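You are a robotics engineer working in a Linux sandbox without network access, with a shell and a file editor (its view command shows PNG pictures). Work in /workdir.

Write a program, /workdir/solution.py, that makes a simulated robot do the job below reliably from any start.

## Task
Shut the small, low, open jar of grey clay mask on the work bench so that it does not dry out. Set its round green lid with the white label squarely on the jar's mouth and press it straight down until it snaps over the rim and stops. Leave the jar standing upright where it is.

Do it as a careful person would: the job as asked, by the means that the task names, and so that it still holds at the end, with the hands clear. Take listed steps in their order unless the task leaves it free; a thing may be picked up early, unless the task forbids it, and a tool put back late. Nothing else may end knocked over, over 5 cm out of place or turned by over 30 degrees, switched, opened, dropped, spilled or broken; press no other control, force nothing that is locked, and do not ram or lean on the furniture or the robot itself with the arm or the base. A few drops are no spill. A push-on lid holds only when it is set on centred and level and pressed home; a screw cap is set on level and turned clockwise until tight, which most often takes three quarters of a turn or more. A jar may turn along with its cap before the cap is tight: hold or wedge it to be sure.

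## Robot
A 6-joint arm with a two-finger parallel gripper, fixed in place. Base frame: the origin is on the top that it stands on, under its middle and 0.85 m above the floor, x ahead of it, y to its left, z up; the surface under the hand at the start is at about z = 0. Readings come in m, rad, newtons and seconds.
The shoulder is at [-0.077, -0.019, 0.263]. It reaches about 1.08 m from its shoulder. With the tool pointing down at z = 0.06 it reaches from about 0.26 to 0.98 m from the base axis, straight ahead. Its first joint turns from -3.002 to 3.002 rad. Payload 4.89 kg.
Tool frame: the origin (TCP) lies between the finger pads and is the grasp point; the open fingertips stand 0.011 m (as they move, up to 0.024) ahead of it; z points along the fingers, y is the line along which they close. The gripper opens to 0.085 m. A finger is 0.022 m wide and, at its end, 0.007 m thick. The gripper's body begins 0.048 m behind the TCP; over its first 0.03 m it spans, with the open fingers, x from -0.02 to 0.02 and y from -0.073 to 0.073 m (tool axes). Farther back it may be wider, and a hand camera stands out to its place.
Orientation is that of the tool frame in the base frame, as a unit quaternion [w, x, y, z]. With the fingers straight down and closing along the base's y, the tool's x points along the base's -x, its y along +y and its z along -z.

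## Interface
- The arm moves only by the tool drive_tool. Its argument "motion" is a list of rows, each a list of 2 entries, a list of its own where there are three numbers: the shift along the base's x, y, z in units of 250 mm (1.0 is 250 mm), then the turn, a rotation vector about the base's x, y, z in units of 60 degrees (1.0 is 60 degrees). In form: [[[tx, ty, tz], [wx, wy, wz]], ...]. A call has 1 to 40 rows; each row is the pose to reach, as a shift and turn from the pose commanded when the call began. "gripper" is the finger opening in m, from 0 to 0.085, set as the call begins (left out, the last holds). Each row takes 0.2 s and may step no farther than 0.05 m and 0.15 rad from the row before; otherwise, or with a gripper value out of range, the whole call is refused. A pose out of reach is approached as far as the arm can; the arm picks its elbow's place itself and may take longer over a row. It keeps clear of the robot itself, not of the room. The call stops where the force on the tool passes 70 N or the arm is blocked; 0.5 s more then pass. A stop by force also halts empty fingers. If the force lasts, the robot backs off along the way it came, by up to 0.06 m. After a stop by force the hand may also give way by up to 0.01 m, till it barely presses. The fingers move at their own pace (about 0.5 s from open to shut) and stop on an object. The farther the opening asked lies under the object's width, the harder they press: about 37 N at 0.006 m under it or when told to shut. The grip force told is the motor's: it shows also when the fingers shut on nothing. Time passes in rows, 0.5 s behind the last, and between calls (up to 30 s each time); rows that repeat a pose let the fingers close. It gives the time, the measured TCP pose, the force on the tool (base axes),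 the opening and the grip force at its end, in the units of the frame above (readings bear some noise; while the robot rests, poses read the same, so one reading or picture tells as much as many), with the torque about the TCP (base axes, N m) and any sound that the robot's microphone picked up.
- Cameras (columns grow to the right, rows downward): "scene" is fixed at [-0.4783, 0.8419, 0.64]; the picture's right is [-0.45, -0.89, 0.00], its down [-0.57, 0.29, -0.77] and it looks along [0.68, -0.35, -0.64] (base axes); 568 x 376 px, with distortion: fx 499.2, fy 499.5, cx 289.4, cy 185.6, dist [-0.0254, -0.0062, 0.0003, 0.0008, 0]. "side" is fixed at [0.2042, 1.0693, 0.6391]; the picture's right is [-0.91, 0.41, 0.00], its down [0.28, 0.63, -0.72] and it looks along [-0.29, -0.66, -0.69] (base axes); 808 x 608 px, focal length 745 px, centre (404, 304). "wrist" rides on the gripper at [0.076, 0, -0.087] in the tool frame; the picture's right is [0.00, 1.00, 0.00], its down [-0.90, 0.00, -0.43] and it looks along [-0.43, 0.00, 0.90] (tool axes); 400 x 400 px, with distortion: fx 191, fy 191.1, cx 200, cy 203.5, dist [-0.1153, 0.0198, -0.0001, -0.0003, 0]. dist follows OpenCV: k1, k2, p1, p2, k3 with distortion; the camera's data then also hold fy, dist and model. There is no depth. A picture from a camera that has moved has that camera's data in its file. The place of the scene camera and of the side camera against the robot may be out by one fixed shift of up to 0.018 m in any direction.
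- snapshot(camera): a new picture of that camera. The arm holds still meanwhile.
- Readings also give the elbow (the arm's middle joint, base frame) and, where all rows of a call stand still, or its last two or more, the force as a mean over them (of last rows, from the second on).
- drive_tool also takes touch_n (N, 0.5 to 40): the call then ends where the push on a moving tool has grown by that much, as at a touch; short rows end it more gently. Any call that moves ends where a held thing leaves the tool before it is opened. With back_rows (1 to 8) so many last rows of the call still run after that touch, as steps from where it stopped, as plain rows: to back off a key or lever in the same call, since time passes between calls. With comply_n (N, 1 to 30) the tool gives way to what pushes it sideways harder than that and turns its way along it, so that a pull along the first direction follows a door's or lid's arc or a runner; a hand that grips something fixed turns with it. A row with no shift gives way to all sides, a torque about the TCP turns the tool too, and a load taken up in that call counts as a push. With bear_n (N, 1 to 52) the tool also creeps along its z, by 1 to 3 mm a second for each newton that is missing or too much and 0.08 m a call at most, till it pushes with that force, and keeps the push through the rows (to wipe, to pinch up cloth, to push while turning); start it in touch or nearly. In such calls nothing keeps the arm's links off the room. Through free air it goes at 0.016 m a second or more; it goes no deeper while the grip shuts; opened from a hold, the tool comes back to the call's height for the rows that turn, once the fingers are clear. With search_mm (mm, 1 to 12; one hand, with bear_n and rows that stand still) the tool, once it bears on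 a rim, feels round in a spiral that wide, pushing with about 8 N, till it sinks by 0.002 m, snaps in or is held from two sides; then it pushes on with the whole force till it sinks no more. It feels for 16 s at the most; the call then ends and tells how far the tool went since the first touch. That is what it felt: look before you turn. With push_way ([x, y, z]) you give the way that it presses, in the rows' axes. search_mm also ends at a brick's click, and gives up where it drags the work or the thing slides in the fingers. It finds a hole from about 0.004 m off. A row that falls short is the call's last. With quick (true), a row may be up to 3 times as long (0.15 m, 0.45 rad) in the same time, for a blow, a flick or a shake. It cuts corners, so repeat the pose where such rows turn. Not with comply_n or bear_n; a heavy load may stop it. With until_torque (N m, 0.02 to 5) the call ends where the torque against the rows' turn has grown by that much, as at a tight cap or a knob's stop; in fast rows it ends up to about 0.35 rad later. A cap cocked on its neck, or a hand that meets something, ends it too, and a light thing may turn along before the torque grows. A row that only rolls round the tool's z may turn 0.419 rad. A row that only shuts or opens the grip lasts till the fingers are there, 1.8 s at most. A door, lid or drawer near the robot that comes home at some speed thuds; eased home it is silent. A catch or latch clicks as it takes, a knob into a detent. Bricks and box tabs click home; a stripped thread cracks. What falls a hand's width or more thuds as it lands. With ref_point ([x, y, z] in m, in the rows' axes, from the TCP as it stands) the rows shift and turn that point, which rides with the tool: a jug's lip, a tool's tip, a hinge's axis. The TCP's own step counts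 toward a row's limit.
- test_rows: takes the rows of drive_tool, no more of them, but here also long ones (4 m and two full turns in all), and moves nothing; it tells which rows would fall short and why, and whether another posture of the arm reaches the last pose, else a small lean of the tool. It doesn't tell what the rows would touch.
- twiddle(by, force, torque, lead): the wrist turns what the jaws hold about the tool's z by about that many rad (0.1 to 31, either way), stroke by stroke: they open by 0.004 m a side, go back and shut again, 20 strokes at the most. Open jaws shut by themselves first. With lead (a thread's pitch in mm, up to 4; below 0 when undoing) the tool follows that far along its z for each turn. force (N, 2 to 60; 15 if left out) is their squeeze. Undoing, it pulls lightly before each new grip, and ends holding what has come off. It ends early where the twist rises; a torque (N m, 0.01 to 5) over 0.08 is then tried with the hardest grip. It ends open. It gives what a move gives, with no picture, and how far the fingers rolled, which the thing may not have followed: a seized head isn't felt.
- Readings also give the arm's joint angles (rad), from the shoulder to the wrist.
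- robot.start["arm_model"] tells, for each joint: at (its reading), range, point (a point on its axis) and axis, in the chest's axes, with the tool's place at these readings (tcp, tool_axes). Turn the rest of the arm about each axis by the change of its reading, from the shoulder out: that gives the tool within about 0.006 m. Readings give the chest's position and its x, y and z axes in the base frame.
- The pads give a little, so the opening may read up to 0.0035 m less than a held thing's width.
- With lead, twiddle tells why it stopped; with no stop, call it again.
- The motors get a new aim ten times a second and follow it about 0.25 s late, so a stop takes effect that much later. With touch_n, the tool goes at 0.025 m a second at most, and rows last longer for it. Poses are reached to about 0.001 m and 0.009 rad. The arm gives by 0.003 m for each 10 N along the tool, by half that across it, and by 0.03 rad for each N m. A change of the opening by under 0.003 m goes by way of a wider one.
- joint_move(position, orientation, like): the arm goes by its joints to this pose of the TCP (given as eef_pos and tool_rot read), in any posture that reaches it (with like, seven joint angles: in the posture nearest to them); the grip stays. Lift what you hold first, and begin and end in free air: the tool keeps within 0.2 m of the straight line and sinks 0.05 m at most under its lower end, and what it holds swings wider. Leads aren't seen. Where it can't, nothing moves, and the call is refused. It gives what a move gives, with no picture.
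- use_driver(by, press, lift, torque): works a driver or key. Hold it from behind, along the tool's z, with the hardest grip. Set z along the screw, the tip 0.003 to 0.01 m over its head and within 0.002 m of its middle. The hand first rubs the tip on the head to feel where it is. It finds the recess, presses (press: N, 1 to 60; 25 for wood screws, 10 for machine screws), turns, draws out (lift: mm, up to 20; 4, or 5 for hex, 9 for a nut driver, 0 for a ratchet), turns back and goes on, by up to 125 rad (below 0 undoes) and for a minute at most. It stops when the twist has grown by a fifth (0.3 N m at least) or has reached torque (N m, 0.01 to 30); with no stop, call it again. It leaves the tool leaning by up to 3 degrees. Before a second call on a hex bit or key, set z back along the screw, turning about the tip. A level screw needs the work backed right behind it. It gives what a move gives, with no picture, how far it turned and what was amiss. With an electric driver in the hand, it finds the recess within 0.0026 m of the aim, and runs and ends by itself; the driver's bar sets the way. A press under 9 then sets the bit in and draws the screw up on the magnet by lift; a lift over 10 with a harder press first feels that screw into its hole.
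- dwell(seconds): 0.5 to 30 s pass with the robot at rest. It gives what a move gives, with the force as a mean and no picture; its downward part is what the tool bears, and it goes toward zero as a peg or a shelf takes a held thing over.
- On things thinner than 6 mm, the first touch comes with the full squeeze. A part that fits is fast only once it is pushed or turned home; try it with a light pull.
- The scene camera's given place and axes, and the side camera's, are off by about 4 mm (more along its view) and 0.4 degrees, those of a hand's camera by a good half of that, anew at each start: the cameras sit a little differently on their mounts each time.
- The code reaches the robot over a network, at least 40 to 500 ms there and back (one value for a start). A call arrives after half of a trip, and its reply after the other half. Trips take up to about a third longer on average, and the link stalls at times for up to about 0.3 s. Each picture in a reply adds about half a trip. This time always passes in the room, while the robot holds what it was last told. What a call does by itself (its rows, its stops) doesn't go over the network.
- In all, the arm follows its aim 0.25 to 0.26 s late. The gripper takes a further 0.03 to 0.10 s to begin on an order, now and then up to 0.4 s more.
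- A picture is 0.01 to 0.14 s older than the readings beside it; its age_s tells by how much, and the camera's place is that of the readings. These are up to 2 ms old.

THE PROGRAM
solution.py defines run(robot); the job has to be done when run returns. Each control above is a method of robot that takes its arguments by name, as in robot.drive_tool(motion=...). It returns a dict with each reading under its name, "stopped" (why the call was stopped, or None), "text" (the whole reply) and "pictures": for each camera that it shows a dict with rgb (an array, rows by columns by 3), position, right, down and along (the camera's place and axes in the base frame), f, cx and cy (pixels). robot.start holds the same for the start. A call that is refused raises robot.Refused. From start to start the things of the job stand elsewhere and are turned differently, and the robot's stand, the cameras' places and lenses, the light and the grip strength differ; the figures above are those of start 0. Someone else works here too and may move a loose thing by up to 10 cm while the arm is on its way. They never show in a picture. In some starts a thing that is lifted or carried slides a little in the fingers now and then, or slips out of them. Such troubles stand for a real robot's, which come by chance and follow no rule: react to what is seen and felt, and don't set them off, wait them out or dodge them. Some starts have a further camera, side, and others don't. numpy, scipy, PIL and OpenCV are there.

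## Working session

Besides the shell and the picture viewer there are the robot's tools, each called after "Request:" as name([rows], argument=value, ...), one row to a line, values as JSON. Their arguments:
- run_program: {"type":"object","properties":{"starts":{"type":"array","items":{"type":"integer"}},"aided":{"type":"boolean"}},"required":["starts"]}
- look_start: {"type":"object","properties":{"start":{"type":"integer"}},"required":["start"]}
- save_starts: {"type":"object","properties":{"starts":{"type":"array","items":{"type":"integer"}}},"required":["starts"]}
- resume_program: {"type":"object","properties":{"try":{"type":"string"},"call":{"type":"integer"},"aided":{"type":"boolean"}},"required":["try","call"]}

Start 0 reads:
time: 0.0
eef_pos: [-0.1331, 0.4173, 0.2956]
tool_rot: [-0.001, 0.0, 1.0, -0.001]
contact_force: [-0.1, 0.1, 0.4]
wrist_torque: [0.01, -0.01, 0.02]
opening: 0.0853
finger_force: 0.0
joint angles: [1.709, -0.052, 0.0, 2.014, 1.96, 1.569, 1.707]
elbow: [0.0567, -0.0227, 0.689]
chest position: [0.0001, -0.0001, 0.263]
chest axes: [[1.0, -0.0002, 0.0], [0.0002, 1.0, 0.0], [0.0, 0.0, 1.0]]
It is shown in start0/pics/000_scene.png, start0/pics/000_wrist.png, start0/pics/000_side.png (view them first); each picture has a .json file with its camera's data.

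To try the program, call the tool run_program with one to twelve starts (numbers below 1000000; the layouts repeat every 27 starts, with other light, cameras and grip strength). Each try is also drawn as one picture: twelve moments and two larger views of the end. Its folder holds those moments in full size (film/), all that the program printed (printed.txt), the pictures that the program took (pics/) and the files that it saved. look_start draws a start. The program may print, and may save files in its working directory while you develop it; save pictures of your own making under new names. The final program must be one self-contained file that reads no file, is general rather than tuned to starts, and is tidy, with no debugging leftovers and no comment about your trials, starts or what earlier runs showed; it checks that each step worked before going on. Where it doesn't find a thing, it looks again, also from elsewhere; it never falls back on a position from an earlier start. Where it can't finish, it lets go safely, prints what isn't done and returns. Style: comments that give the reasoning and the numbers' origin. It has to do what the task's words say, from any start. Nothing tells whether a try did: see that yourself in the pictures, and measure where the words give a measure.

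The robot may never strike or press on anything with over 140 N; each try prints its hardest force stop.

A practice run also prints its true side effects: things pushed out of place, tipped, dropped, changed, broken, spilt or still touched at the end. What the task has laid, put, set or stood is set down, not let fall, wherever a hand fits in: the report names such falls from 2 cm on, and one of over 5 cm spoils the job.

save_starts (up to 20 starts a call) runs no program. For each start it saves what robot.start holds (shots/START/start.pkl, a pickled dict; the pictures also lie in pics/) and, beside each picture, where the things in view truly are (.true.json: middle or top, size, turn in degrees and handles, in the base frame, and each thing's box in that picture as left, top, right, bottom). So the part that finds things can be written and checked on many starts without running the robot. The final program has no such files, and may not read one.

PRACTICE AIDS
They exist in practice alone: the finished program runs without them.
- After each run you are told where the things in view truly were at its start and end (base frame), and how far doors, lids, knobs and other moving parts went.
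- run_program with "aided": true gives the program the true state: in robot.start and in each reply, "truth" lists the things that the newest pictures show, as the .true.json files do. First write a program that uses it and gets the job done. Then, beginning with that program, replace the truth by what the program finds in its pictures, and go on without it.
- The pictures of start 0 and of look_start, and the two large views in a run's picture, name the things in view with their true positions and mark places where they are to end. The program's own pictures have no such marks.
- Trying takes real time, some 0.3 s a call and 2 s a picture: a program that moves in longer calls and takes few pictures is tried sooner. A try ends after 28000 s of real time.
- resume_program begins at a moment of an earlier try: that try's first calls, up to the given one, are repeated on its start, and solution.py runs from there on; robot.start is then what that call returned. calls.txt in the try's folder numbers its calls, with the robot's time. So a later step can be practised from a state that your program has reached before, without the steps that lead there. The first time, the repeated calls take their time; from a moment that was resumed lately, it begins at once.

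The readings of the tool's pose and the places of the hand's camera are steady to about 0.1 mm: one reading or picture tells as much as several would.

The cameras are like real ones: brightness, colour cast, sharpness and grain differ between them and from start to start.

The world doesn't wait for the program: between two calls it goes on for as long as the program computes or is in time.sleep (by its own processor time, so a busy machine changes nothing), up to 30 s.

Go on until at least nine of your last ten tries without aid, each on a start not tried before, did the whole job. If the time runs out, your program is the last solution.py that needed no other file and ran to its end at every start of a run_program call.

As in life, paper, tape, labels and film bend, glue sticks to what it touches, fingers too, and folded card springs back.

```bash
cd /workdir; ls -laR . | head -50; for f in start0/pics/*.json; do echo $f; cat $f; echo; done; nproc; python3 -V; python3 -c "import cv2, scipy, numpy; print(cv2.__version__, scipy.__version__, numpy.__version__)"
```

```text
.:
total 16
drwxr-xr-x  4 agent agent 4096 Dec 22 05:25 .
drwxr-xr-x 22 root  root  4096 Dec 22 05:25 ..
drwxr-xr-x  2 agent agent 4096 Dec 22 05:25 pics
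drwxr-xr-x  3 agent agent 4096 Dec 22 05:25 start0

./pics:
total 8
drwxr-xr-x 2 agent agent 4096 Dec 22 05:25 .
drwxr-xr-x 4 agent agent 4096 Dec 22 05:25 ..

./start0:
total 12
drwxr-xr-x 3 agent agent 4096 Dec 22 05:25 .
drwxr-xr-x 4 agent agent 4096 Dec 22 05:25 ..
drwxr-xr-x 2 agent agent 4096 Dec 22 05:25 pics

./start0/pics:
total 1012
drwxr-xr-x 2 agent agent   4096 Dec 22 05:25 .
drwxr-xr-x 3 agent agent   4096 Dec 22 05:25 ..
-rw-r--r-- 1 agent agent    274 Jan  1  1970 000_scene.json
-rw-r--r-- 1 agent agent 257102 Jan  1  1970 000_scene.png
-rw-r--r-- 1 agent agent    197 Jan  1  1970 000_side.json
-rw-r--r-- 1 agent agent 570715 Jan  1  1970 000_side.png
-rw-r--r-- 1 agent agent    275 Jan  1  1970 000_wrist.json
-rw-r--r-- 1 agent agent 183479 Jan  1  1970 000_wrist.png
start0/pics/000_scene.json
{"position": [-0.4783, 0.8419, 0.64], "right": [-0.454, -0.891, 0.0], "down": [-0.5711, 0.291, -0.7676], "along": [0.6839, -0.3485, -0.6409], "f": 499.2, "cx": 289.4, "cy": 185.6, "fy": 499.5, "dist": [-0.0254, -0.0062, 0.0003, 0.0008, 0], "model": "radial", "age_s": 0.124}
start0/pics/000_side.json
{"position": [0.2042, 1.0693, 0.6391], "right": [-0.9139, 0.4059, 0.0], "down": [0.2798, 0.6302, -0.7243], "along": [-0.294, -0.6619, -0.6895], "f": 745.4, "cx": 404.0, "cy": 304.0, "age_s": 0.113}
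start0/pics/000_wrist.json
{"position": [-0.2084, 0.4175, 0.3841], "right": [0.0003, 1.0, -0.0035], "down": [0.903, 0.0013, 0.4296], "along": [0.4296, -0.0033, -0.903], "f": 191.0, "cx": 200.0, "cy": 203.5, "fy": 191.1, "dist": [-0.1153, 0.0198, -0.0001, -0.0003, 0], "model": "radial", "age_s": 0.133}
2
Python 3.13.15
4.12.0 1.16.1 2.3.5
```

View /workdir/start0/pics/000_scene.png

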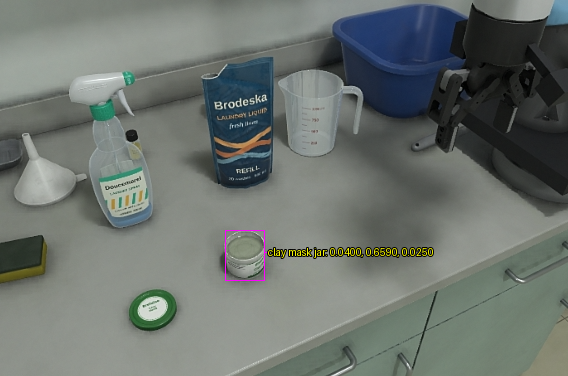

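View /workdir/start0/pics/000_wrist.png

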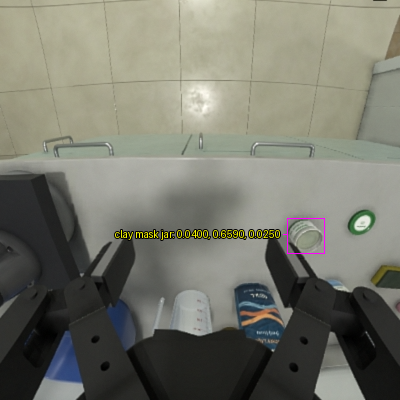

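View /workdir/start0/pics/000_side.png

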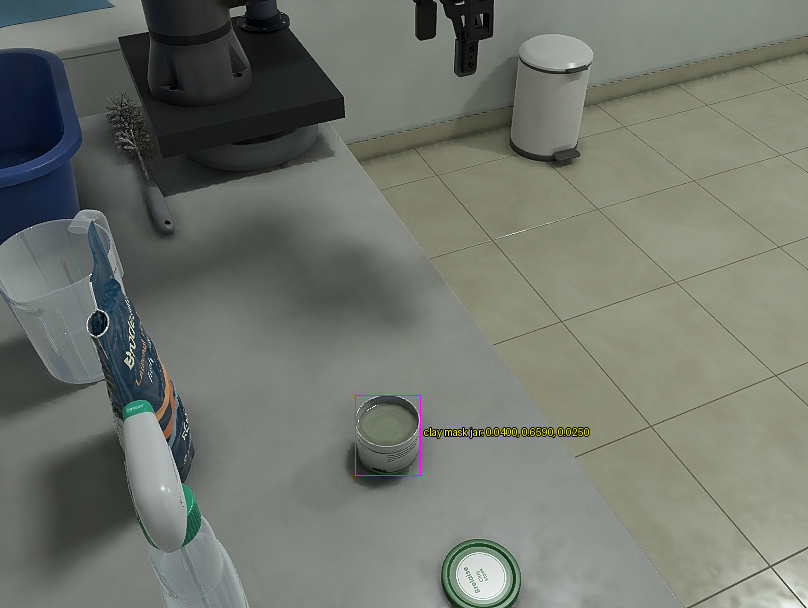

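Request:
save_starts(starts=[0,1,2,3,4,5,6,7,8,9,10,11,12,13,14,15,16,17,18,19])

```text
shots/0: start.pkl, pics/000_scene.true.json, pics/000_wrist.true.json, pics/000_side.true.json
shots/1: start.pkl, pics/000_scene.true.json, pics/000_wrist.true.json, pics/000_side.true.json
shots/2: start.pkl, pics/000_scene.true.json, pics/000_wrist.true.json, pics/000_side.true.json
shots/3: start.pkl, pics/000_scene.true.json, pics/000_wrist.true.json, pics/000_side.true.json
shots/4: start.pkl, pics/000_scene.true.json, pics/000_wrist.true.json, pics/000_side.true.json
shots/5: start.pkl, pics/000_scene.true.json, pics/000_wrist.true.json, pics/000_side.true.json
shots/6: start.pkl, pics/000_scene.true.json, pics/000_wrist.true.json, pics/000_side.true.json
shots/7: start.pkl, pics/000_scene.true.json, pics/000_wrist.true.json, pics/000_side.true.json
shots/8: start.pkl, pics/000_scene.true.json, pics/000_wrist.true.json, pics/000_side.true.json
shots/9: start.pkl, pics/000_scene.true.json, pics/000_wrist.true.json, pics/000_side.true.json
shots/10: start.pkl, pics/000_scene.true.json, pics/000_wrist.true.json, pics/000_side.true.json
shots/11: start.pkl, pics/000_scene.true.json, pics/000_wrist.true.json, pics/000_side.true.json
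shots/12: start.pkl, pics/000_scene.true.json, pics/000_wrist.true.json, pics/000_side.true.json
shots/13: start.pkl, pics/000_scene.true.json, pics/000_wrist.true.json, pics/000_side.true.json
shots/14: start.pkl, pics/000_scene.true.json, pics/000_wrist.true.json, pics/000_side.true.json
shots/15: start.pkl, pics/000_scene.true.json, pics/000_wrist.true.json, pics/000_side.true.json
shots/16: start.pkl, pics/000_scene.true.json, pics/000_wrist.true.json, pics/000_side.true.json
shots/17: start.pkl, pics/000_scene.true.json, pics/000_wrist.true.json, pics/000_side.true.json
shots/18: start.pkl, pics/000_scene.true.json, pics/000_wrist.true.json, pics/000_side.true.json
shots/19: start.pkl, pics/000_scene.true.json, pics/000_wrist.true.json, pics/000_side.true.json
```

Request:
save_starts(starts=[20,21,22,23,24,25,26,27,28,29,30,31,32,33,34,35,36,37,38,39])

```text
shots/20: start.pkl, pics/000_scene.true.json, pics/000_wrist.true.json, pics/000_side.true.json
shots/21: start.pkl, pics/000_scene.true.json, pics/000_wrist.true.json, pics/000_side.true.json
shots/22: start.pkl, pics/000_scene.true.json, pics/000_wrist.true.json, pics/000_side.true.json
shots/23: start.pkl, pics/000_scene.true.json, pics/000_wrist.true.json, pics/000_side.true.json
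shots/24: start.pkl, pics/000_scene.true.json, pics/000_wrist.true.json, pics/000_side.true.json
shots/25: start.pkl, pics/000_scene.true.json, pics/000_wrist.true.json, pics/000_side.true.json
shots/26: start.pkl, pics/000_scene.true.json, pics/000_wrist.true.json, pics/000_side.true.json
shots/27: start.pkl, pics/000_scene.true.json, pics/000_wrist.true.json, pics/000_side.true.json
shots/28: start.pkl, pics/000_scene.true.json, pics/000_wrist.true.json, pics/000_side.true.json
shots/29: start.pkl, pics/000_scene.true.json, pics/000_wrist.true.json, pics/000_side.true.json
shots/30: start.pkl, pics/000_scene.true.json, pics/000_wrist.true.json, pics/000_side.true.json
shots/31: start.pkl, pics/000_scene.true.json, pics/000_wrist.true.json, pics/000_side.true.json
shots/32: start.pkl, pics/000_scene.true.json, pics/000_wrist.true.json, pics/000_side.true.json
shots/33: start.pkl, pics/000_scene.true.json, pics/000_wrist.true.json, pics/000_side.true.json
shots/34: start.pkl, pics/000_scene.true.json, pics/000_wrist.true.json, pics/000_side.true.json
shots/35: start.pkl, pics/000_scene.true.json, pics/000_wrist.true.json, pics/000_side.true.json
shots/36: start.pkl, pics/000_scene.true.json, pics/000_wrist.true.json, pics/000_side.true.json
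shots/37: start.pkl, pics/000_scene.true.json, pics/000_wrist.true.json, pics/000_side.true.json
shots/38: start.pkl, pics/000_scene.true.json, pics/000_wrist.true.json, pics/000_side.true.json
shots/39: start.pkl, pics/000_scene.true.json, pics/000_wrist.true.json, pics/000_side.true.json
```

```bash
cd /workdir; ls shots/0 shots/0/pics; for f in shots/0/pics/*.true.json; do echo $f; cat $f; echo; done; python3 -c "
import pickle
s=pickle.load(open('shots/0/start.pkl','rb'))
for k,v in s.items():
    if k=='pictures':
        for c,p in v.items(): print(c,{a:(b if a!='rgb' else b.shape) for a,b in p.items()})
    else: print(k,repr(v))
"
```

```text
shots/0:
pics
start.pkl

shots/0/pics:
000_scene.json
000_scene.png
000_scene.true.json
000_side.json
000_side.png
000_side.true.json
000_wrist.json
000_wrist.png
000_wrist.true.json
shots/0/pics/000_scene.true.json
{"time_s": 0.0, "things": [{"name": "clay mask jar", "centre": [0.04, 0.659, 0.025], "size": [0.064, 0.064, 0.049], "yaw": -40.0, "tilt": 0, "foot_top_z": [0.0, 0.049], "box": [225, 230, 264, 280]}]}
shots/0/pics/000_side.true.json
{"time_s": 0.0, "things": [{"name": "clay mask jar", "centre": [0.04, 0.659, 0.025], "size": [0.064, 0.064, 0.049], "yaw": -40.0, "tilt": 0, "foot_top_z": [0.0, 0.049], "box": [355, 395, 420, 475]}]}
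shots/0/pics/000_wrist.true.json
{"time_s": 0.0, "things": [{"name": "clay mask jar", "centre": [0.04, 0.659, 0.025], "size": [0.064, 0.064, 0.049], "yaw": -40.0, "tilt": 0, "foot_top_z": [0.0, 0.049], "box": [287, 218, 324, 253]}]}
stopped None
text 'time: 0.0\neef_pos: [-0.1331, 0.4173, 0.2956]\ntool_rot: [-0.001, 0.0, 1.0, -0.001]\ncontact_force: [-0.1, 0.1, 0.4]\nwrist_torque: [0.01, -0.01, 0.02]\nopening: 0.0853\nfinger_force: 0.0\njoint angles: [1.709, -0.052, 0.0, 2.014, 1.96, 1.569, 1.707]\nelbow: [0.0567, -0.0227, 0.689]\nchest position: [0.0001, -0.0001, 0.263]\nchest axes: [[1.0, -0.0002, 0.0], [0.0002, 1.0, 0.0], [0.0, 0.0, 1.0]]'
time 0.0
eef_pos [-0.1331, 0.4173, 0.2956]
tool_rot [-0.001, 0.0, 1.0, -0.001]
contact_force [-0.1, 0.1, 0.4]
wrist_torque [0.01, -0.01, 0.02]
opening 0.0853
finger_force 0.0
joint angles [1.709, -0.052, 0.0, 2.014, 1.96, 1.569, 1.707]
elbow [0.0567, -0.0227, 0.689]
chest position [0.0001, -0.0001, 0.263]
chest axes [[1.0, -0.0002, 0.0], [0.0002, 1.0, 0.0], [0.0, 0.0, 1.0]]
scene {'position': array([-0.4783,  0.8419,  0.64  ]), 'right': array([-0.454, -0.891,  0.   ]), 'down': array([-0.5711,  0.291 , -0.7676]), 'along': array([ 0.6839, -0.3485, -0.6409]), 'f': 499.2, 'cx': 289.4, 'cy': 185.6, 'fy': 499.5, 'dist': array([-0.0254, -0.0062,  0.0003,  0.0008,  0.    ]), 'model': 'radial', 'age_s': 0.124, 'rgb': (376, 568, 3)}
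wrist {'position': array([-0.2084,  0.4175,  0.3841]), 'right': array([ 3.0e-04,  1.0e+00, -3.5e-03]), 'down': array([0.903 , 0.0013, 0.4296]), 'along': array([ 0.4296, -0.0033, -0.903 ]), 'f': 191.0, 'cx': 200.0, 'cy': 203.5, 'fy': 191.1, 'dist': array([-1.153e-01,  1.980e-02, -1.000e-04, -3.000e-04,  0.000e+00]), 'model': 'radial', 'age_s': 0.133, 'rgb': (400, 400, 3)}
side {'position': array([0.2042, 1.0693, 0.6391]), 'right': array([-0.9139,  0.4059,  0.    ]), 'down': array([ 0.2798,  0.6302, -0.7243]), 'along': array([-0.294 , -0.6619, -0.6895]), 'f': 745.4, 'cx': 404.0, 'cy': 304.0, 'age_s': 0.113, 'rgb': (608, 808, 3)}
arm_model {'at': [1.70798, -0.05201, 0.0, 2.01394, 1.95983, 1.56905, 1.70693], 'range': [[-2.96706, 2.96706], [-1.65806, 1.95477], [0.0, 0.0], [0.03491, 2.86234], [-1.15192, 4.76475], [-2.96706, 2.96706], [-3.05433, 3.05433]], 'point': [[0.06, 0.0, 0.0], [-0.0767, -0.0189, 0.0], [-0.0767, -0.0189, 0.0], [0.0561, -0.0228, 0.4245], [0.0065, 0.3362, 0.275], [-0.1193, 0.3188, 0.275], [-0.1331, 0.4176, 0.1748]], 'axis': [[0.0, 0.0, 1.0], [-0.9906, -0.1367, 0.0], [0.0, 0.0, 0.0], [-0.9906, -0.1367, 0.0], [0.9906, 0.1367, 0.0], [0.1367, -0.9906, 0.0021], [-0.0015, -0.0023, -1.0]], 'slides': [False, False, False, False, False, False, False], 'tcp': [-0.1333, 0.4173, 0.0328], 'tool_axes': [[-1.0, -0.0009, 0.0015], [-0.0009, 1.0, -0.0023], [-0.0015, -0.0023, -1.0]]}
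```

```bash
cd /workdir; python3 -c "
import pickle,json,glob
for i in range(40):
    s=pickle.load(open(f'shots/{i}/start.pkl','rb'))
    t=json.load(open(f'shots/{i}/pics/000_scene.true.json'))
    print(i,s['eef_pos'],s['tool_rot'],{c:(p['rgb'].shape[:2],round(p['f'])) for c,p in s['pictures'].items()}); print('    ',json.dumps(t)[:400])
"
```

```text
0 [-0.1331, 0.4173, 0.2956] [-0.001, 0.0, 1.0, -0.001] {'scene': ((376, 568), 499), 'wrist': ((400, 400), 191), 'side': ((608, 808), 745)}
     {"time_s": 0.0, "things": [{"name": "clay mask jar", "centre": [0.04, 0.659, 0.025], "size": [0.064, 0.064, 0.049], "yaw": -40.0, "tilt": 0, "foot_top_z": [0.0, 0.049], "box": [225, 230, 264, 280]}]}
1 [0.2106, 0.4544, 0.281] [0.0, 0.0, 1.0, 0.0] {'scene': ((376, 568), 488), 'wrist': ((400, 400), 191), 'side': ((608, 808), 835)}
     {"time_s": 0.0, "things": [{"name": "clay mask jar", "centre": [0.339, 0.807, 0.025], "size": [0.064, 0.064, 0.049], "yaw": -21.0, "tilt": 0, "foot_top_z": [0.0, 0.049], "box": [253, 157, 286, 197]}, {"name": "measuring jug", "centre": [0.29, 0.43, 0.073], "size": [0.173, 0.12, 0.145], "yaw": -120.0, "tilt": 0, "foot_top_z": [0.0, 0.145], "handles": [[0.25, 0.36, 0.08]], "box": [422, 178, 527, 289
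2 [0.3224, 0.3484, 0.2276] [0.0, 0.0, 1.0, 0.0] {'scene': ((376, 568), 499), 'wrist': ((400, 400), 191), 'side': ((608, 808), 803)}
     {"time_s": 0.0, "things": [{"name": "clay mask jar", "centre": [0.142, 0.624, 0.025], "size": [0.064, 0.064, 0.049], "yaw": 42.0, "tilt": 0, "foot_top_z": [0.0, 0.049], "box": [239, 218, 278, 265]}, {"name": "measuring jug", "centre": [0.29, 0.33, 0.073], "size": [0.173, 0.12, 0.145], "yaw": -120.0, "tilt": 0, "foot_top_z": [0.0, 0.145], "handles": [[0.25, 0.26, 0.08]], "box": [417, 167, 519, 288]
3 [-0.0701, 0.4449, 0.3199] [0.0, 0.0, 1.0, 0.001] {'scene': ((376, 568), 447), 'wrist': ((400, 400), 191), 'side': ((608, 808), 800)}
     {"time_s": 0.0, "things": [{"name": "clay mask jar", "centre": [0.109, 0.501, 0.025], "size": [0.064, 0.064, 0.049], "yaw": 65.0, "tilt": 0, "foot_top_z": [0.0, 0.049], "box": [264, 181, 297, 220]}, {"name": "open refill pouch", "centre": [0.25, 0.57, 0.126], "size": [0.126, 0.056, 0.251], "yaw": 82.0, "tilt": 0, "foot_top_z": [0.0, 0.251], "box": [157, 79, 226, 218]}, {"name": "spray nozzle", "ce
4 [-0.2251, 0.5674, 0.2268] [0.0, 0.0, 1.0, 0.0] {'scene': ((376, 568), 499), 'wrist': ((400, 400), 191), 'side': ((608, 808), 835)}
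     {"time_s": 0.0, "things": [{"name": "clay mask jar", "centre": [-0.009, 0.555, 0.025], "size": [0.064, 0.064, 0.049], "yaw": -155.0, "tilt": 0, "foot_top_z": [0.0, 0.049], "box": [228, 202, 268, 250]}, {"name": "lid", "centre": [0.02, 0.87, 0.005], "size": [0.072, 0.072, 0.01], "yaw": -90.0, "tilt": 0, "foot_top_z": [0.0, 0.01], "box": [387, 322, 441, 371]}]}
5 [0.0885, 0.6046, 0.2419] [0.0, 0.0, 1.0, 0.0] {'scene': ((376, 568), 494), 'wrist': ((400, 400), 191), 'side': ((608, 808), 770)}
     {"time_s": 0.0, "things": [{"name": "clay mask jar", "centre": [0.048, 0.501, 0.025], "size": [0.064, 0.064, 0.049], "yaw": -177.0, "tilt": 0, "foot_top_z": [0.0, 0.049], "box": [302, 196, 340, 240]}, {"name": "spray nozzle", "centre": [0.24, 0.752, 0.27], "handles": [[0.24, 0.751, 0.27]], "moves": "turns", "axis": [0.0, -1.0, 0.0], "pivot": [0.24, 0.759, 0.27], "now": 90.0, "shut_open": [0.0, 90.
6 [-0.2125, 0.381, 0.2719] [0.0, 0.0, 1.0, 0.0] {'scene': ((376, 568), 499), 'wrist': ((400, 400), 191), 'side': ((608, 808), 835)}
     {"time_s": 0.0, "things": [{"name": "clay mask jar", "centre": [0.118, 0.579, 0.025], "size": [0.064, 0.064, 0.049], "yaw": 123.0, "tilt": 0, "foot_top_z": [0.0, 0.049], "box": [268, 233, 304, 275]}]}
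7 [0.3444, -0.3264, 0.2946] [0.0, 0.0, 1.0, 0.0] {'scene': ((376, 568), 441), 'wrist': ((400, 400), 191), 'side': ((608, 808), 835)}
     {"time_s": 0.0, "things": [{"name": "clay mask jar", "centre": [0.752, 0.051, 0.025], "size": [0.064, 0.064, 0.049], "yaw": -52.0, "tilt": 0, "foot_top_z": [0.0, 0.049], "box": [176, 278, 222, 332]}, {"name": "open refill pouch", "centre": [0.37, -0.25, 0.126], "size": [0.126, 0.056, 0.251], "yaw": -8.0, "tilt": 0, "foot_top_z": [0.0, 0.251], "box": [302, 61, 360, 176]}, {"name": "spray nozzle", "
8 [-0.0659, 0.6211, 0.3054] [0.0, 0.0, 1.0, 0.0] {'scene': ((376, 568), 499), 'wrist': ((400, 400), 191), 'side': ((608, 808), 767)}
     {"time_s": 0.0, "things": [{"name": "clay mask jar", "centre": [0.128, 0.467, 0.025], "size": [0.064, 0.064, 0.049], "yaw": 40.0, "tilt": 0, "foot_top_z": [0.0, 0.049], "box": [196, 221, 235, 266]}, {"name": "spray nozzle", "centre": [0.24, 0.752, 0.27], "handles": [[0.24, 0.751, 0.27]], "moves": "turns", "axis": [0.0, -1.0, 0.0], "pivot": [0.24, 0.759, 0.27], "now": 90.0, "shut_open": [0.0, 90.0]
9 [0.0032, 0.6448, 0.3248] [0.0, 0.0, 1.0, 0.0] {'scene': ((376, 568), 499), 'wrist': ((400, 400), 191), 'side': ((608, 808), 826)}
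     {"time_s": 0.0, "things": [{"name": "clay mask jar", "centre": [0.371, 0.641, 0.025], "size": [0.064, 0.064, 0.049], "yaw": -134.0, "tilt": 0, "foot_top_z": [0.0, 0.049], "box": [394, 255, 439, 304]}, {"name": "spray nozzle", "centre": [0.24, 0.702, 0.27], "handles": [[0.24, 0.701, 0.27]], "moves": "turns", "axis": [0.0, -1.0, 0.0], "pivot": [0.24, 0.709, 0.27], "now": 90.0, "shut_open": [0.0, 90.
10 [0.3332, 0.1986, 0.3342] [0.0, 0.0, 1.0, 0.0] {'scene': ((376, 568), 499), 'wrist': ((400, 400), 191), 'side': ((608, 808), 835)}
     {"time_s": 0.0, "things": [{"name": "clay mask jar", "centre": [0.379, 0.522, 0.025], "size": [0.064, 0.064, 0.049], "yaw": 78.0, "tilt": 0, "foot_top_z": [0.0, 0.049], "box": [130, 235, 174, 283]}, {"name": "measuring jug", "centre": [0.29, 0.33, 0.073], "size": [0.173, 0.12, 0.145], "yaw": -120.0, "tilt": 0, "foot_top_z": [0.0, 0.145], "handles": [[0.25, 0.26, 0.08]], "box": [156, 122, 221, 218]
11 [-0.1391, 0.4861, 0.2951] [-0.001, 0.0, 1.0, -0.001] {'scene': ((376, 568), 499), 'wrist': ((400, 400), 191), 'side': ((608, 808), 835)}
     {"time_s": 0.0, "things": [{"name": "clay mask jar", "centre": [0.107, 0.713, 0.025], "size": [0.064, 0.064, 0.049], "yaw": -141.0, "tilt": 0, "foot_top_z": [0.0, 0.049], "box": [230, 277, 278, 336]}, {"name": "open refill pouch", "centre": [0.25, 0.57, 0.126], "size": [0.126, 0.056, 0.251], "yaw": 82.0, "tilt": 0, "foot_top_z": [0.0, 0.251], "box": [92, 112, 158, 303]}]}
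12 [0.3543, 0.3643, 0.3051] [0.0, 0.001, 1.0, 0.0] {'scene': ((376, 568), 415), 'wrist': ((400, 400), 191), 'side': ((608, 808), 822)}
     {"time_s": 0.0, "things": [{"name": "clay mask jar", "centre": [0.159, 0.637, 0.025], "size": [0.064, 0.064, 0.049], "yaw": -111.0, "tilt": 0, "foot_top_z": [0.0, 0.049], "box": [264, 207, 295, 245]}, {"name": "measuring jug", "centre": [0.29, 0.43, 0.073], "size": [0.173, 0.12, 0.145], "yaw": -120.0, "tilt": 0, "foot_top_z": [0.0, 0.145], "handles": [[0.25, 0.36, 0.08]], "box": [196, 99, 257, 174
13 [-0.0975, 0.5379, 0.3062] [0.0, 0.0, 1.0, 0.0] {'scene': ((376, 568), 499), 'wrist': ((400, 400), 191), 'side': ((608, 808), 693)}
     {"time_s": 0.0, "things": [{"name": "clay mask jar", "centre": [0.115, 0.48, 0.025], "size": [0.064, 0.064, 0.049], "yaw": 160.0, "tilt": 0, "foot_top_z": [0.0, 0.049], "box": [300, 237, 336, 281]}, {"name": "spray nozzle", "centre": [0.24, 0.752, 0.27], "handles": [[0.24, 0.751, 0.27]], "moves": "turns", "axis": [0.0, -1.0, 0.0], "pivot": [0.24, 0.759, 0.27], "now": 90.0, "shut_open": [0.0, 90.0]
14 [0.3113, 0.4662, 0.2621] [0.0, 0.0, 1.0, 0.0] {'scene': ((376, 568), 499), 'wrist': ((400, 400), 191), 'side': ((608, 808), 668)}
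     {"time_s": 0.0, "things": [{"name": "clay mask jar", "centre": [0.103, 0.564, 0.025], "size": [0.064, 0.064, 0.049], "yaw": 25.0, "tilt": 0, "foot_top_z": [0.0, 0.049], "box": [296, 217, 333, 263]}, {"name": "measuring jug", "centre": [0.29, 0.43, 0.073], "size": [0.173, 0.12, 0.145], "yaw": -120.0, "tilt": 0, "foot_top_z": [0.0, 0.145], "handles": [[0.25, 0.36, 0.08]], "box": [307, 83, 399, 176]}
15 [0.3073, 0.4687, 0.2434] [0.0, 0.0, 1.0, 0.0] {'scene': ((376, 568), 499), 'wrist': ((400, 400), 191), 'side': ((608, 808), 835)}
     {"time_s": 0.0, "things": [{"name": "clay mask jar", "centre": [-0.013, 0.726, 0.025], "size": [0.064, 0.064, 0.049], "yaw": 71.0, "tilt": 0, "foot_top_z": [0.0, 0.049], "box": [230, 270, 279, 333]}, {"name": "open refill pouch", "centre": [0.25, 0.57, 0.126], "size": [0.126, 0.056, 0.251], "yaw": 82.0, "tilt": 0, "foot_top_z": [0.0, 0.251], "box": [235, 40, 314, 190]}, {"name": "measuring jug", "
16 [0.1405, 0.5456, 0.2812] [0.0, 0.0, 1.0, 0.0] {'scene': ((376, 568), 446), 'wrist': ((400, 400), 191), 'side': ((608, 808), 835)}
     {"time_s": 0.0, "things": [{"name": "clay mask jar", "centre": [0.039, 0.467, 0.025], "size": [0.064, 0.064, 0.049], "yaw": 24.0, "tilt": 0, "foot_top_z": [0.0, 0.049], "box": [290, 191, 324, 233]}, {"name": "spray nozzle", "centre": [0.24, 0.702, 0.27], "handles": [[0.24, 0.701, 0.27]], "moves": "turns", "axis": [0.0, -1.0, 0.0], "pivot": [0.24, 0.709, 0.27], "now": 90.0, "shut_open": [0.0, 90.0]
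17 [-0.059, 0.6107, 0.2803] [0.0, 0.0, 1.0, 0.0] {'scene': ((376, 568), 499), 'wrist': ((400, 400), 191), 'side': ((608, 808), 835)}
     {"time_s": 0.0, "things": [{"name": "clay mask jar", "centre": [0.148, 0.836, 0.025], "size": [0.064, 0.064, 0.049], "yaw": 170.0, "tilt": 0, "foot_top_z": [0.0, 0.049], "box": [153, 249, 202, 304]}, {"name": "spray nozzle", "centre": [0.24, 0.702, 0.27], "handles": [[0.24, 0.701, 0.27]], "moves": "turns", "axis": [0.0, -1.0, 0.0], "pivot": [0.24, 0.709, 0.27], "now": 90.0, "shut_open": [0.0, 90.0
18 [0.0759, 0.5682, 0.3165] [0.0, 0.0, 1.0, 0.0] {'scene': ((376, 568), 446), 'wrist': ((400, 400), 191), 'side': ((608, 808), 835)}
     {"time_s": 0.0, "things": [{"name": "clay mask jar", "centre": [0.048, 0.581, 0.025], "size": [0.064, 0.064, 0.049], "yaw": -79.0, "tilt": 0, "foot_top_z": [0.0, 0.049], "box": [268, 206, 304, 250]}, {"name": "spray nozzle", "centre": [0.24, 0.752, 0.27], "handles": [[0.24, 0.751, 0.27]], "moves": "turns", "axis": [0.0, -1.0, 0.0], "pivot": [0.24, 0.759, 0.27], "now": 90.0, "shut_open": [0.0, 90.0
19 [-0.1943, 0.4268, 0.2906] [0.0, 0.0, 1.0, 0.0] {'scene': ((376, 568), 499), 'wrist': ((400, 400), 191), 'side': ((608, 808), 835)}
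     {"time_s": 0.0, "things": [{"name": "clay mask jar", "centre": [0.064, 0.526, 0.025], "size": [0.064, 0.064, 0.049], "yaw": -120.0, "tilt": 0, "foot_top_z": [0.0, 0.049], "box": [239, 198, 265, 231]}]}
20 [0.33, 0.3405, 0.2619] [0.0, 0.0, 1.0, 0.0] {'scene': ((376, 568), 488), 'wrist': ((400, 400), 191), 'side': ((608, 808), 698)}
     {"time_s": 0.0, "things": [{"name": "clay mask jar", "centre": [-0.008, 0.447, 0.025], "size": [0.064, 0.064, 0.049], "yaw": 29.0, "tilt": 0, "foot_top_z": [0.0, 0.049], "box": [308, 270, 347, 317]}, {"name": "measuring jug", "centre": [0.29, 0.33, 0.073], "size": [0.173, 0.12, 0.145], "yaw": -120.0, "tilt": 0, "foot_top_z": [0.0, 0.145], "handles": [[0.25, 0.26, 0.08]], "box": [296, 81, 386, 171]
21 [0.0685, 0.5766, 0.2621] [0.0, 0.0, 1.0, 0.0] {'scene': ((376, 568), 499), 'wrist': ((400, 400), 191), 'side': ((608, 808), 835)}
     {"time_s": 0.0, "things": [{"name": "clay mask jar", "centre": [0.07, 0.614, 0.025], "size": [0.064, 0.064, 0.049], "yaw": 97.0, "tilt": 0, "foot_top_z": [0.0, 0.049], "box": [238, 253, 280, 304]}, {"name": "spray nozzle", "centre": [0.24, 0.702, 0.27], "handles": [[0.24, 0.701, 0.27]], "moves": "turns", "axis": [0.0, -1.0, 0.0], "pivot": [0.24, 0.709, 0.27], "now": 90.0, "shut_open": [0.0, 90.0]}
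22 [0.0647, 0.4273, 0.242] [0.0, 0.001, 1.0, 0.0] {'scene': ((376, 568), 499), 'wrist': ((400, 400), 191), 'side': ((608, 808), 774)}
     {"time_s": 0.0, "things": [{"name": "clay mask jar", "centre": [0.009, 0.608, 0.025], "size": [0.064, 0.064, 0.049], "yaw": -30.0, "tilt": 0, "foot_top_z": [0.0, 0.049], "box": [269, 240, 312, 291]}, {"name": "open refill pouch", "centre": [0.25, 0.57, 0.126], "size": [0.126, 0.056, 0.251], "yaw": 82.0, "tilt": 0, "foot_top_z": [0.0, 0.251], "box": [224, 59, 299, 195]}, {"name": "measuring jug", "
23 [-0.2038, 0.5395, 0.2848] [0.0, 0.0, 1.0, 0.0] {'scene': ((376, 568), 499), 'wrist': ((400, 400), 191), 'side': ((608, 808), 777)}
     {"time_s": 0.0, "things": [{"name": "clay mask jar", "centre": [0.144, 0.68, 0.025], "size": [0.064, 0.064, 0.049], "yaw": 10.0, "tilt": 0, "foot_top_z": [0.0, 0.049], "box": [177, 227, 218, 274]}, {"name": "lid", "centre": [0.02, 0.77, 0.005], "size": [0.072, 0.072, 0.01], "yaw": -90.0, "tilt": 0, "foot_top_z": [0.0, 0.01], "box": [143, 311, 194, 354]}]}
24 [0.3208, 0.3583, 0.2448] [0.0, 0.0, 1.0, 0.0] {'scene': ((376, 568), 464), 'wrist': ((400, 400), 191), 'side': ((608, 808), 835)}
     {"time_s": 0.0, "things": [{"name": "clay mask jar", "centre": [0.099, 0.456, 0.025], "size": [0.064, 0.064, 0.049], "yaw": 17.0, "tilt": 0, "foot_top_z": [0.0, 0.049], "box": [308, 240, 344, 285]}, {"name": "measuring jug", "centre": [0.29, 0.38, 0.073], "size": [0.173, 0.12, 0.145], "yaw": -120.0, "tilt": 0, "foot_top_z": [0.0, 0.145], "handles": [[0.25, 0.31, 0.08]], "box": [334, 136, 414, 224]
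25 [0.3311, 0.3067, 0.2347] [0.0, 0.001, 1.0, 0.0] {'scene': ((376, 568), 405), 'wrist': ((400, 400), 191), 'side': ((608, 808), 835)}
     {"time_s": 0.0, "things": [{"name": "clay mask jar", "centre": [0.062, 0.594, 0.025], "size": [0.064, 0.064, 0.049], "yaw": -98.0, "tilt": 0, "foot_top_z": [0.0, 0.049], "box": [259, 231, 293, 271]}, {"name": "measuring jug", "centre": [0.29, 0.33, 0.073], "size": [0.173, 0.12, 0.145], "yaw": -120.0, "tilt": 0, "foot_top_z": [0.0, 0.145], "handles": [[0.25, 0.26, 0.08]], "box": [219, 63, 294, 143]
26 [-0.1068, 0.6162, 0.264] [0.0, 0.0, 1.0, 0.0] {'scene': ((376, 568), 499), 'wrist': ((400, 400), 191), 'side': ((608, 808), 706)}
     {"time_s": 0.0, "things": [{"name": "clay mask jar", "centre": [0.158, 0.588, 0.025], "size": [0.064, 0.064, 0.049], "yaw": -121.0, "tilt": 0, "foot_top_z": [0.0, 0.049], "box": [283, 246, 320, 290]}, {"name": "lid", "centre": [0.02, 0.82, 0.005], "size": [0.072, 0.072, 0.01], "yaw": -90.0, "tilt": 0, "foot_top_z": [0.0, 0.01], "box": [118, 280, 163, 311]}, {"name": "spray nozzle", "centre": [0.24
27 [0.2609, 0.5004, 0.2697] [0.0, 0.0, 1.0, 0.0] {'scene': ((376, 568), 499), 'wrist': ((400, 400), 191), 'side': ((608, 808), 835)}
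     {"time_s": 0.0, "things": [{"name": "clay mask jar", "centre": [0.04, 0.659, 0.025], "size": [0.064, 0.064, 0.049], "yaw": -40.0, "tilt": 0, "foot_top_z": [0.0, 0.049], "box": [251, 264, 296, 319]}, {"name": "open refill pouch", "centre": [0.25, 0.57, 0.126], "size": [0.126, 0.056, 0.251], "yaw": 82.0, "tilt": 0, "foot_top_z": [0.0, 0.251], "box": [250, 73, 331, 216]}, {"name": "measuring jug", "c
28 [0.1746, 0.5183, 0.3069] [0.0, 0.0, 1.0, 0.0] {'scene': ((376, 568), 479), 'wrist': ((400, 400), 191), 'side': ((608, 808), 835)}
     {"time_s": 0.0, "things": [{"name": "clay mask jar", "centre": [0.339, 0.807, 0.025], "size": [0.064, 0.064, 0.049], "yaw": -21.0, "tilt": 0, "foot_top_z": [0.0, 0.049], "box": [186, 305, 232, 356]}, {"name": "open refill pouch", "centre": [0.25, 0.62, 0.126], "size": [0.126, 0.056, 0.251], "yaw": 82.0, "tilt": 0, "foot_top_z": [0.0, 0.251], "box": [149, 98, 216, 245]}, {"name": "measuring jug", "
29 [-0.2978, 0.4252, 0.2308] [0.0, 0.0, 1.0, 0.0] {'scene': ((376, 568), 499), 'wrist': ((400, 400), 191), 'side': ((608, 808), 835)}
     {"time_s": 0.0, "things": [{"name": "clay mask jar", "centre": [0.142, 0.624, 0.025], "size": [0.064, 0.064, 0.049], "yaw": 42.0, "tilt": 0, "foot_top_z": [0.0, 0.049], "box": [256, 270, 287, 304]}]}
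30 [-0.243, 0.5049, 0.3199] [0.0, 0.0, 1.0, 0.0] {'scene': ((376, 568), 407), 'wrist': ((400, 400), 191), 'side': ((608, 808), 835)}
     {"time_s": 0.0, "things": [{"name": "clay mask jar", "centre": [0.109, 0.501, 0.025], "size": [0.064, 0.064, 0.049], "yaw": 65.0, "tilt": 0, "foot_top_z": [0.0, 0.049], "box": [198, 192, 232, 230]}]}
31 [0.1007, 0.4341, 0.2603] [0.0, 0.0, 1.0, 0.0] {'scene': ((376, 568), 499), 'wrist': ((400, 400), 191), 'side': ((608, 808), 649)}
     {"time_s": 0.0, "things": [{"name": "clay mask jar", "centre": [-0.009, 0.555, 0.025], "size": [0.064, 0.064, 0.049], "yaw": -155.0, "tilt": 0, "foot_top_z": [0.0, 0.049], "box": [255, 256, 296, 306]}, {"name": "measuring jug", "centre": [0.29, 0.43, 0.073], "size": [0.173, 0.12, 0.145], "yaw": -120.0, "tilt": 0, "foot_top_z": [0.0, 0.145], "handles": [[0.25, 0.36, 0.08]], "box": [370, 126, 449, 2
32 [-0.2219, 0.4127, 0.2662] [0.0, 0.0, 1.0, 0.0] {'scene': ((376, 568), 440), 'wrist': ((400, 400), 191), 'side': ((608, 808), 835)}
     {"time_s": 0.0, "things": [{"name": "clay mask jar", "centre": [0.048, 0.501, 0.025], "size": [0.064, 0.064, 0.049], "yaw": -177.0, "tilt": 0, "foot_top_z": [0.0, 0.049], "box": [220, 192, 255, 233]}]}
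33 [0.0004, 0.4377, 0.3272] [0.0, 0.0, 1.0, 0.0] {'scene': ((376, 568), 499), 'wrist': ((400, 400), 191), 'side': ((608, 808), 835)}
     {"time_s": 0.0, "things": [{"name": "clay mask jar", "centre": [0.118, 0.579, 0.025], "size": [0.064, 0.064, 0.049], "yaw": 123.0, "tilt": 0, "foot_top_z": [0.0, 0.049], "box": [316, 261, 358, 312]}, {"name": "open refill pouch", "centre": [0.25, 0.57, 0.126], "size": [0.126, 0.056, 0.251], "yaw": 82.0, "tilt": 0, "foot_top_z": [0.0, 0.251], "box": [375, 222, 469, 375]}, {"name": "measuring jug", 
34 [0.5826, 0.1542, 0.3057] [0.0, 0.0, 1.0, 0.0] {'scene': ((376, 568), 465), 'wrist': ((400, 400), 191), 'side': ((608, 808), 835)}
     {"time_s": 0.0, "things": [{"name": "clay mask jar", "centre": [0.752, 0.051, 0.025], "size": [0.064, 0.064, 0.049], "yaw": -52.0, "tilt": 0, "foot_top_z": [0.0, 0.049], "box": [260, 287, 304, 339]}, {"name": "lid", "centre": [0.62, -0.02, 0.005], "size": [0.072, 0.072, 0.01], "yaw": -180.0, "tilt": 0, "foot_top_z": [0.0, 0.01], "box": [217, 230, 258, 267]}, {"name": "spray nozzle", "centre": [0.5
35 [-0.0731, 0.4353, 0.2965] [0.0, 0.0, 1.0, 0.0] {'scene': ((376, 568), 499), 'wrist': ((400, 400), 191), 'side': ((608, 808), 835)}
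     {"time_s": 0.0, "things": [{"name": "clay mask jar", "centre": [0.128, 0.467, 0.025], "size": [0.064, 0.064, 0.049], "yaw": 40.0, "tilt": 0, "foot_top_z": [0.0, 0.049], "box": [299, 191, 324, 221]}, {"name": "open refill pouch", "centre": [0.25, 0.57, 0.126], "size": [0.126, 0.056, 0.251], "yaw": 82.0, "tilt": 0, "foot_top_z": [0.0, 0.251], "box": [230, 112, 282, 198]}, {"name": "measuring jug", "
36 [-0.1583, 0.5583, 0.3149] [-0.001, 0.0, 1.0, -0.001] {'scene': ((376, 568), 499), 'wrist': ((400, 400), 191), 'side': ((608, 808), 835)}
     {"time_s": 0.0, "things": [{"name": "clay mask jar", "centre": [0.371, 0.641, 0.025], "size": [0.064, 0.064, 0.049], "yaw": -134.0, "tilt": 0, "foot_top_z": [0.0, 0.049], "box": [106, 234, 151, 282]}, {"name": "lid", "centre": [0.02, 0.77, 0.005], "size": [0.072, 0.072, 0.01], "yaw": -90.0, "tilt": 0, "foot_top_z": [0.0, 0.01], "box": [320, 324, 370, 370]}, {"name": "spray nozzle", "centre": [0.24
37 [0.331, 0.2025, 0.2483] [0.0, 0.0, 1.0, 0.001] {'scene': ((376, 568), 497), 'wrist': ((400, 400), 191), 'side': ((608, 808), 835)}
     {"time_s": 0.0, "things": [{"name": "clay mask jar", "centre": [0.379, 0.522, 0.025], "size": [0.064, 0.064, 0.049], "yaw": 78.0, "tilt": 0, "foot_top_z": [0.0, 0.049], "box": [137, 228, 180, 274]}, {"name": "measuring jug", "centre": [0.29, 0.33, 0.073], "size": [0.173, 0.12, 0.145], "yaw": -120.0, "tilt": 0, "foot_top_z": [0.0, 0.145], "handles": [[0.25, 0.26, 0.08]], "box": [146, 87, 218, 191]}
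38 [-0.2519, 0.3857, 0.291] [0.0, 0.0, 1.0, 0.0] {'scene': ((376, 568), 499), 'wrist': ((400, 400), 191), 'side': ((608, 808), 835)}
     {"time_s": 0.0, "things": [{"name": "clay mask jar", "centre": [0.107, 0.713, 0.025], "size": [0.064, 0.064, 0.049], "yaw": -141.0, "tilt": 0, "foot_top_z": [0.0, 0.049], "box": [181, 201, 218, 242]}]}
39 [0.0498, 0.5397, 0.3011] [0.0, 0.0, 1.0, 0.0] {'scene': ((376, 568), 499), 'wrist': ((400, 400), 191), 'side': ((608, 808), 835)}
     {"time_s": 0.0, "things": [{"name": "clay mask jar", "centre": [0.159, 0.637, 0.025], "size": [0.064, 0.064, 0.049], "yaw": -111.0, "tilt": 0, "foot_top_z": [0.0, 0.049], "box": [207, 240, 250, 290]}, {"name": "open refill pouch", "centre": [0.25, 0.62, 0.126], "size": [0.126, 0.056, 0.251], "yaw": 82.0, "tilt": 0, "foot_top_z": [0.0, 0.251], "box": [123, 156, 197, 327]}, {"name": "spray nozzle", 
```

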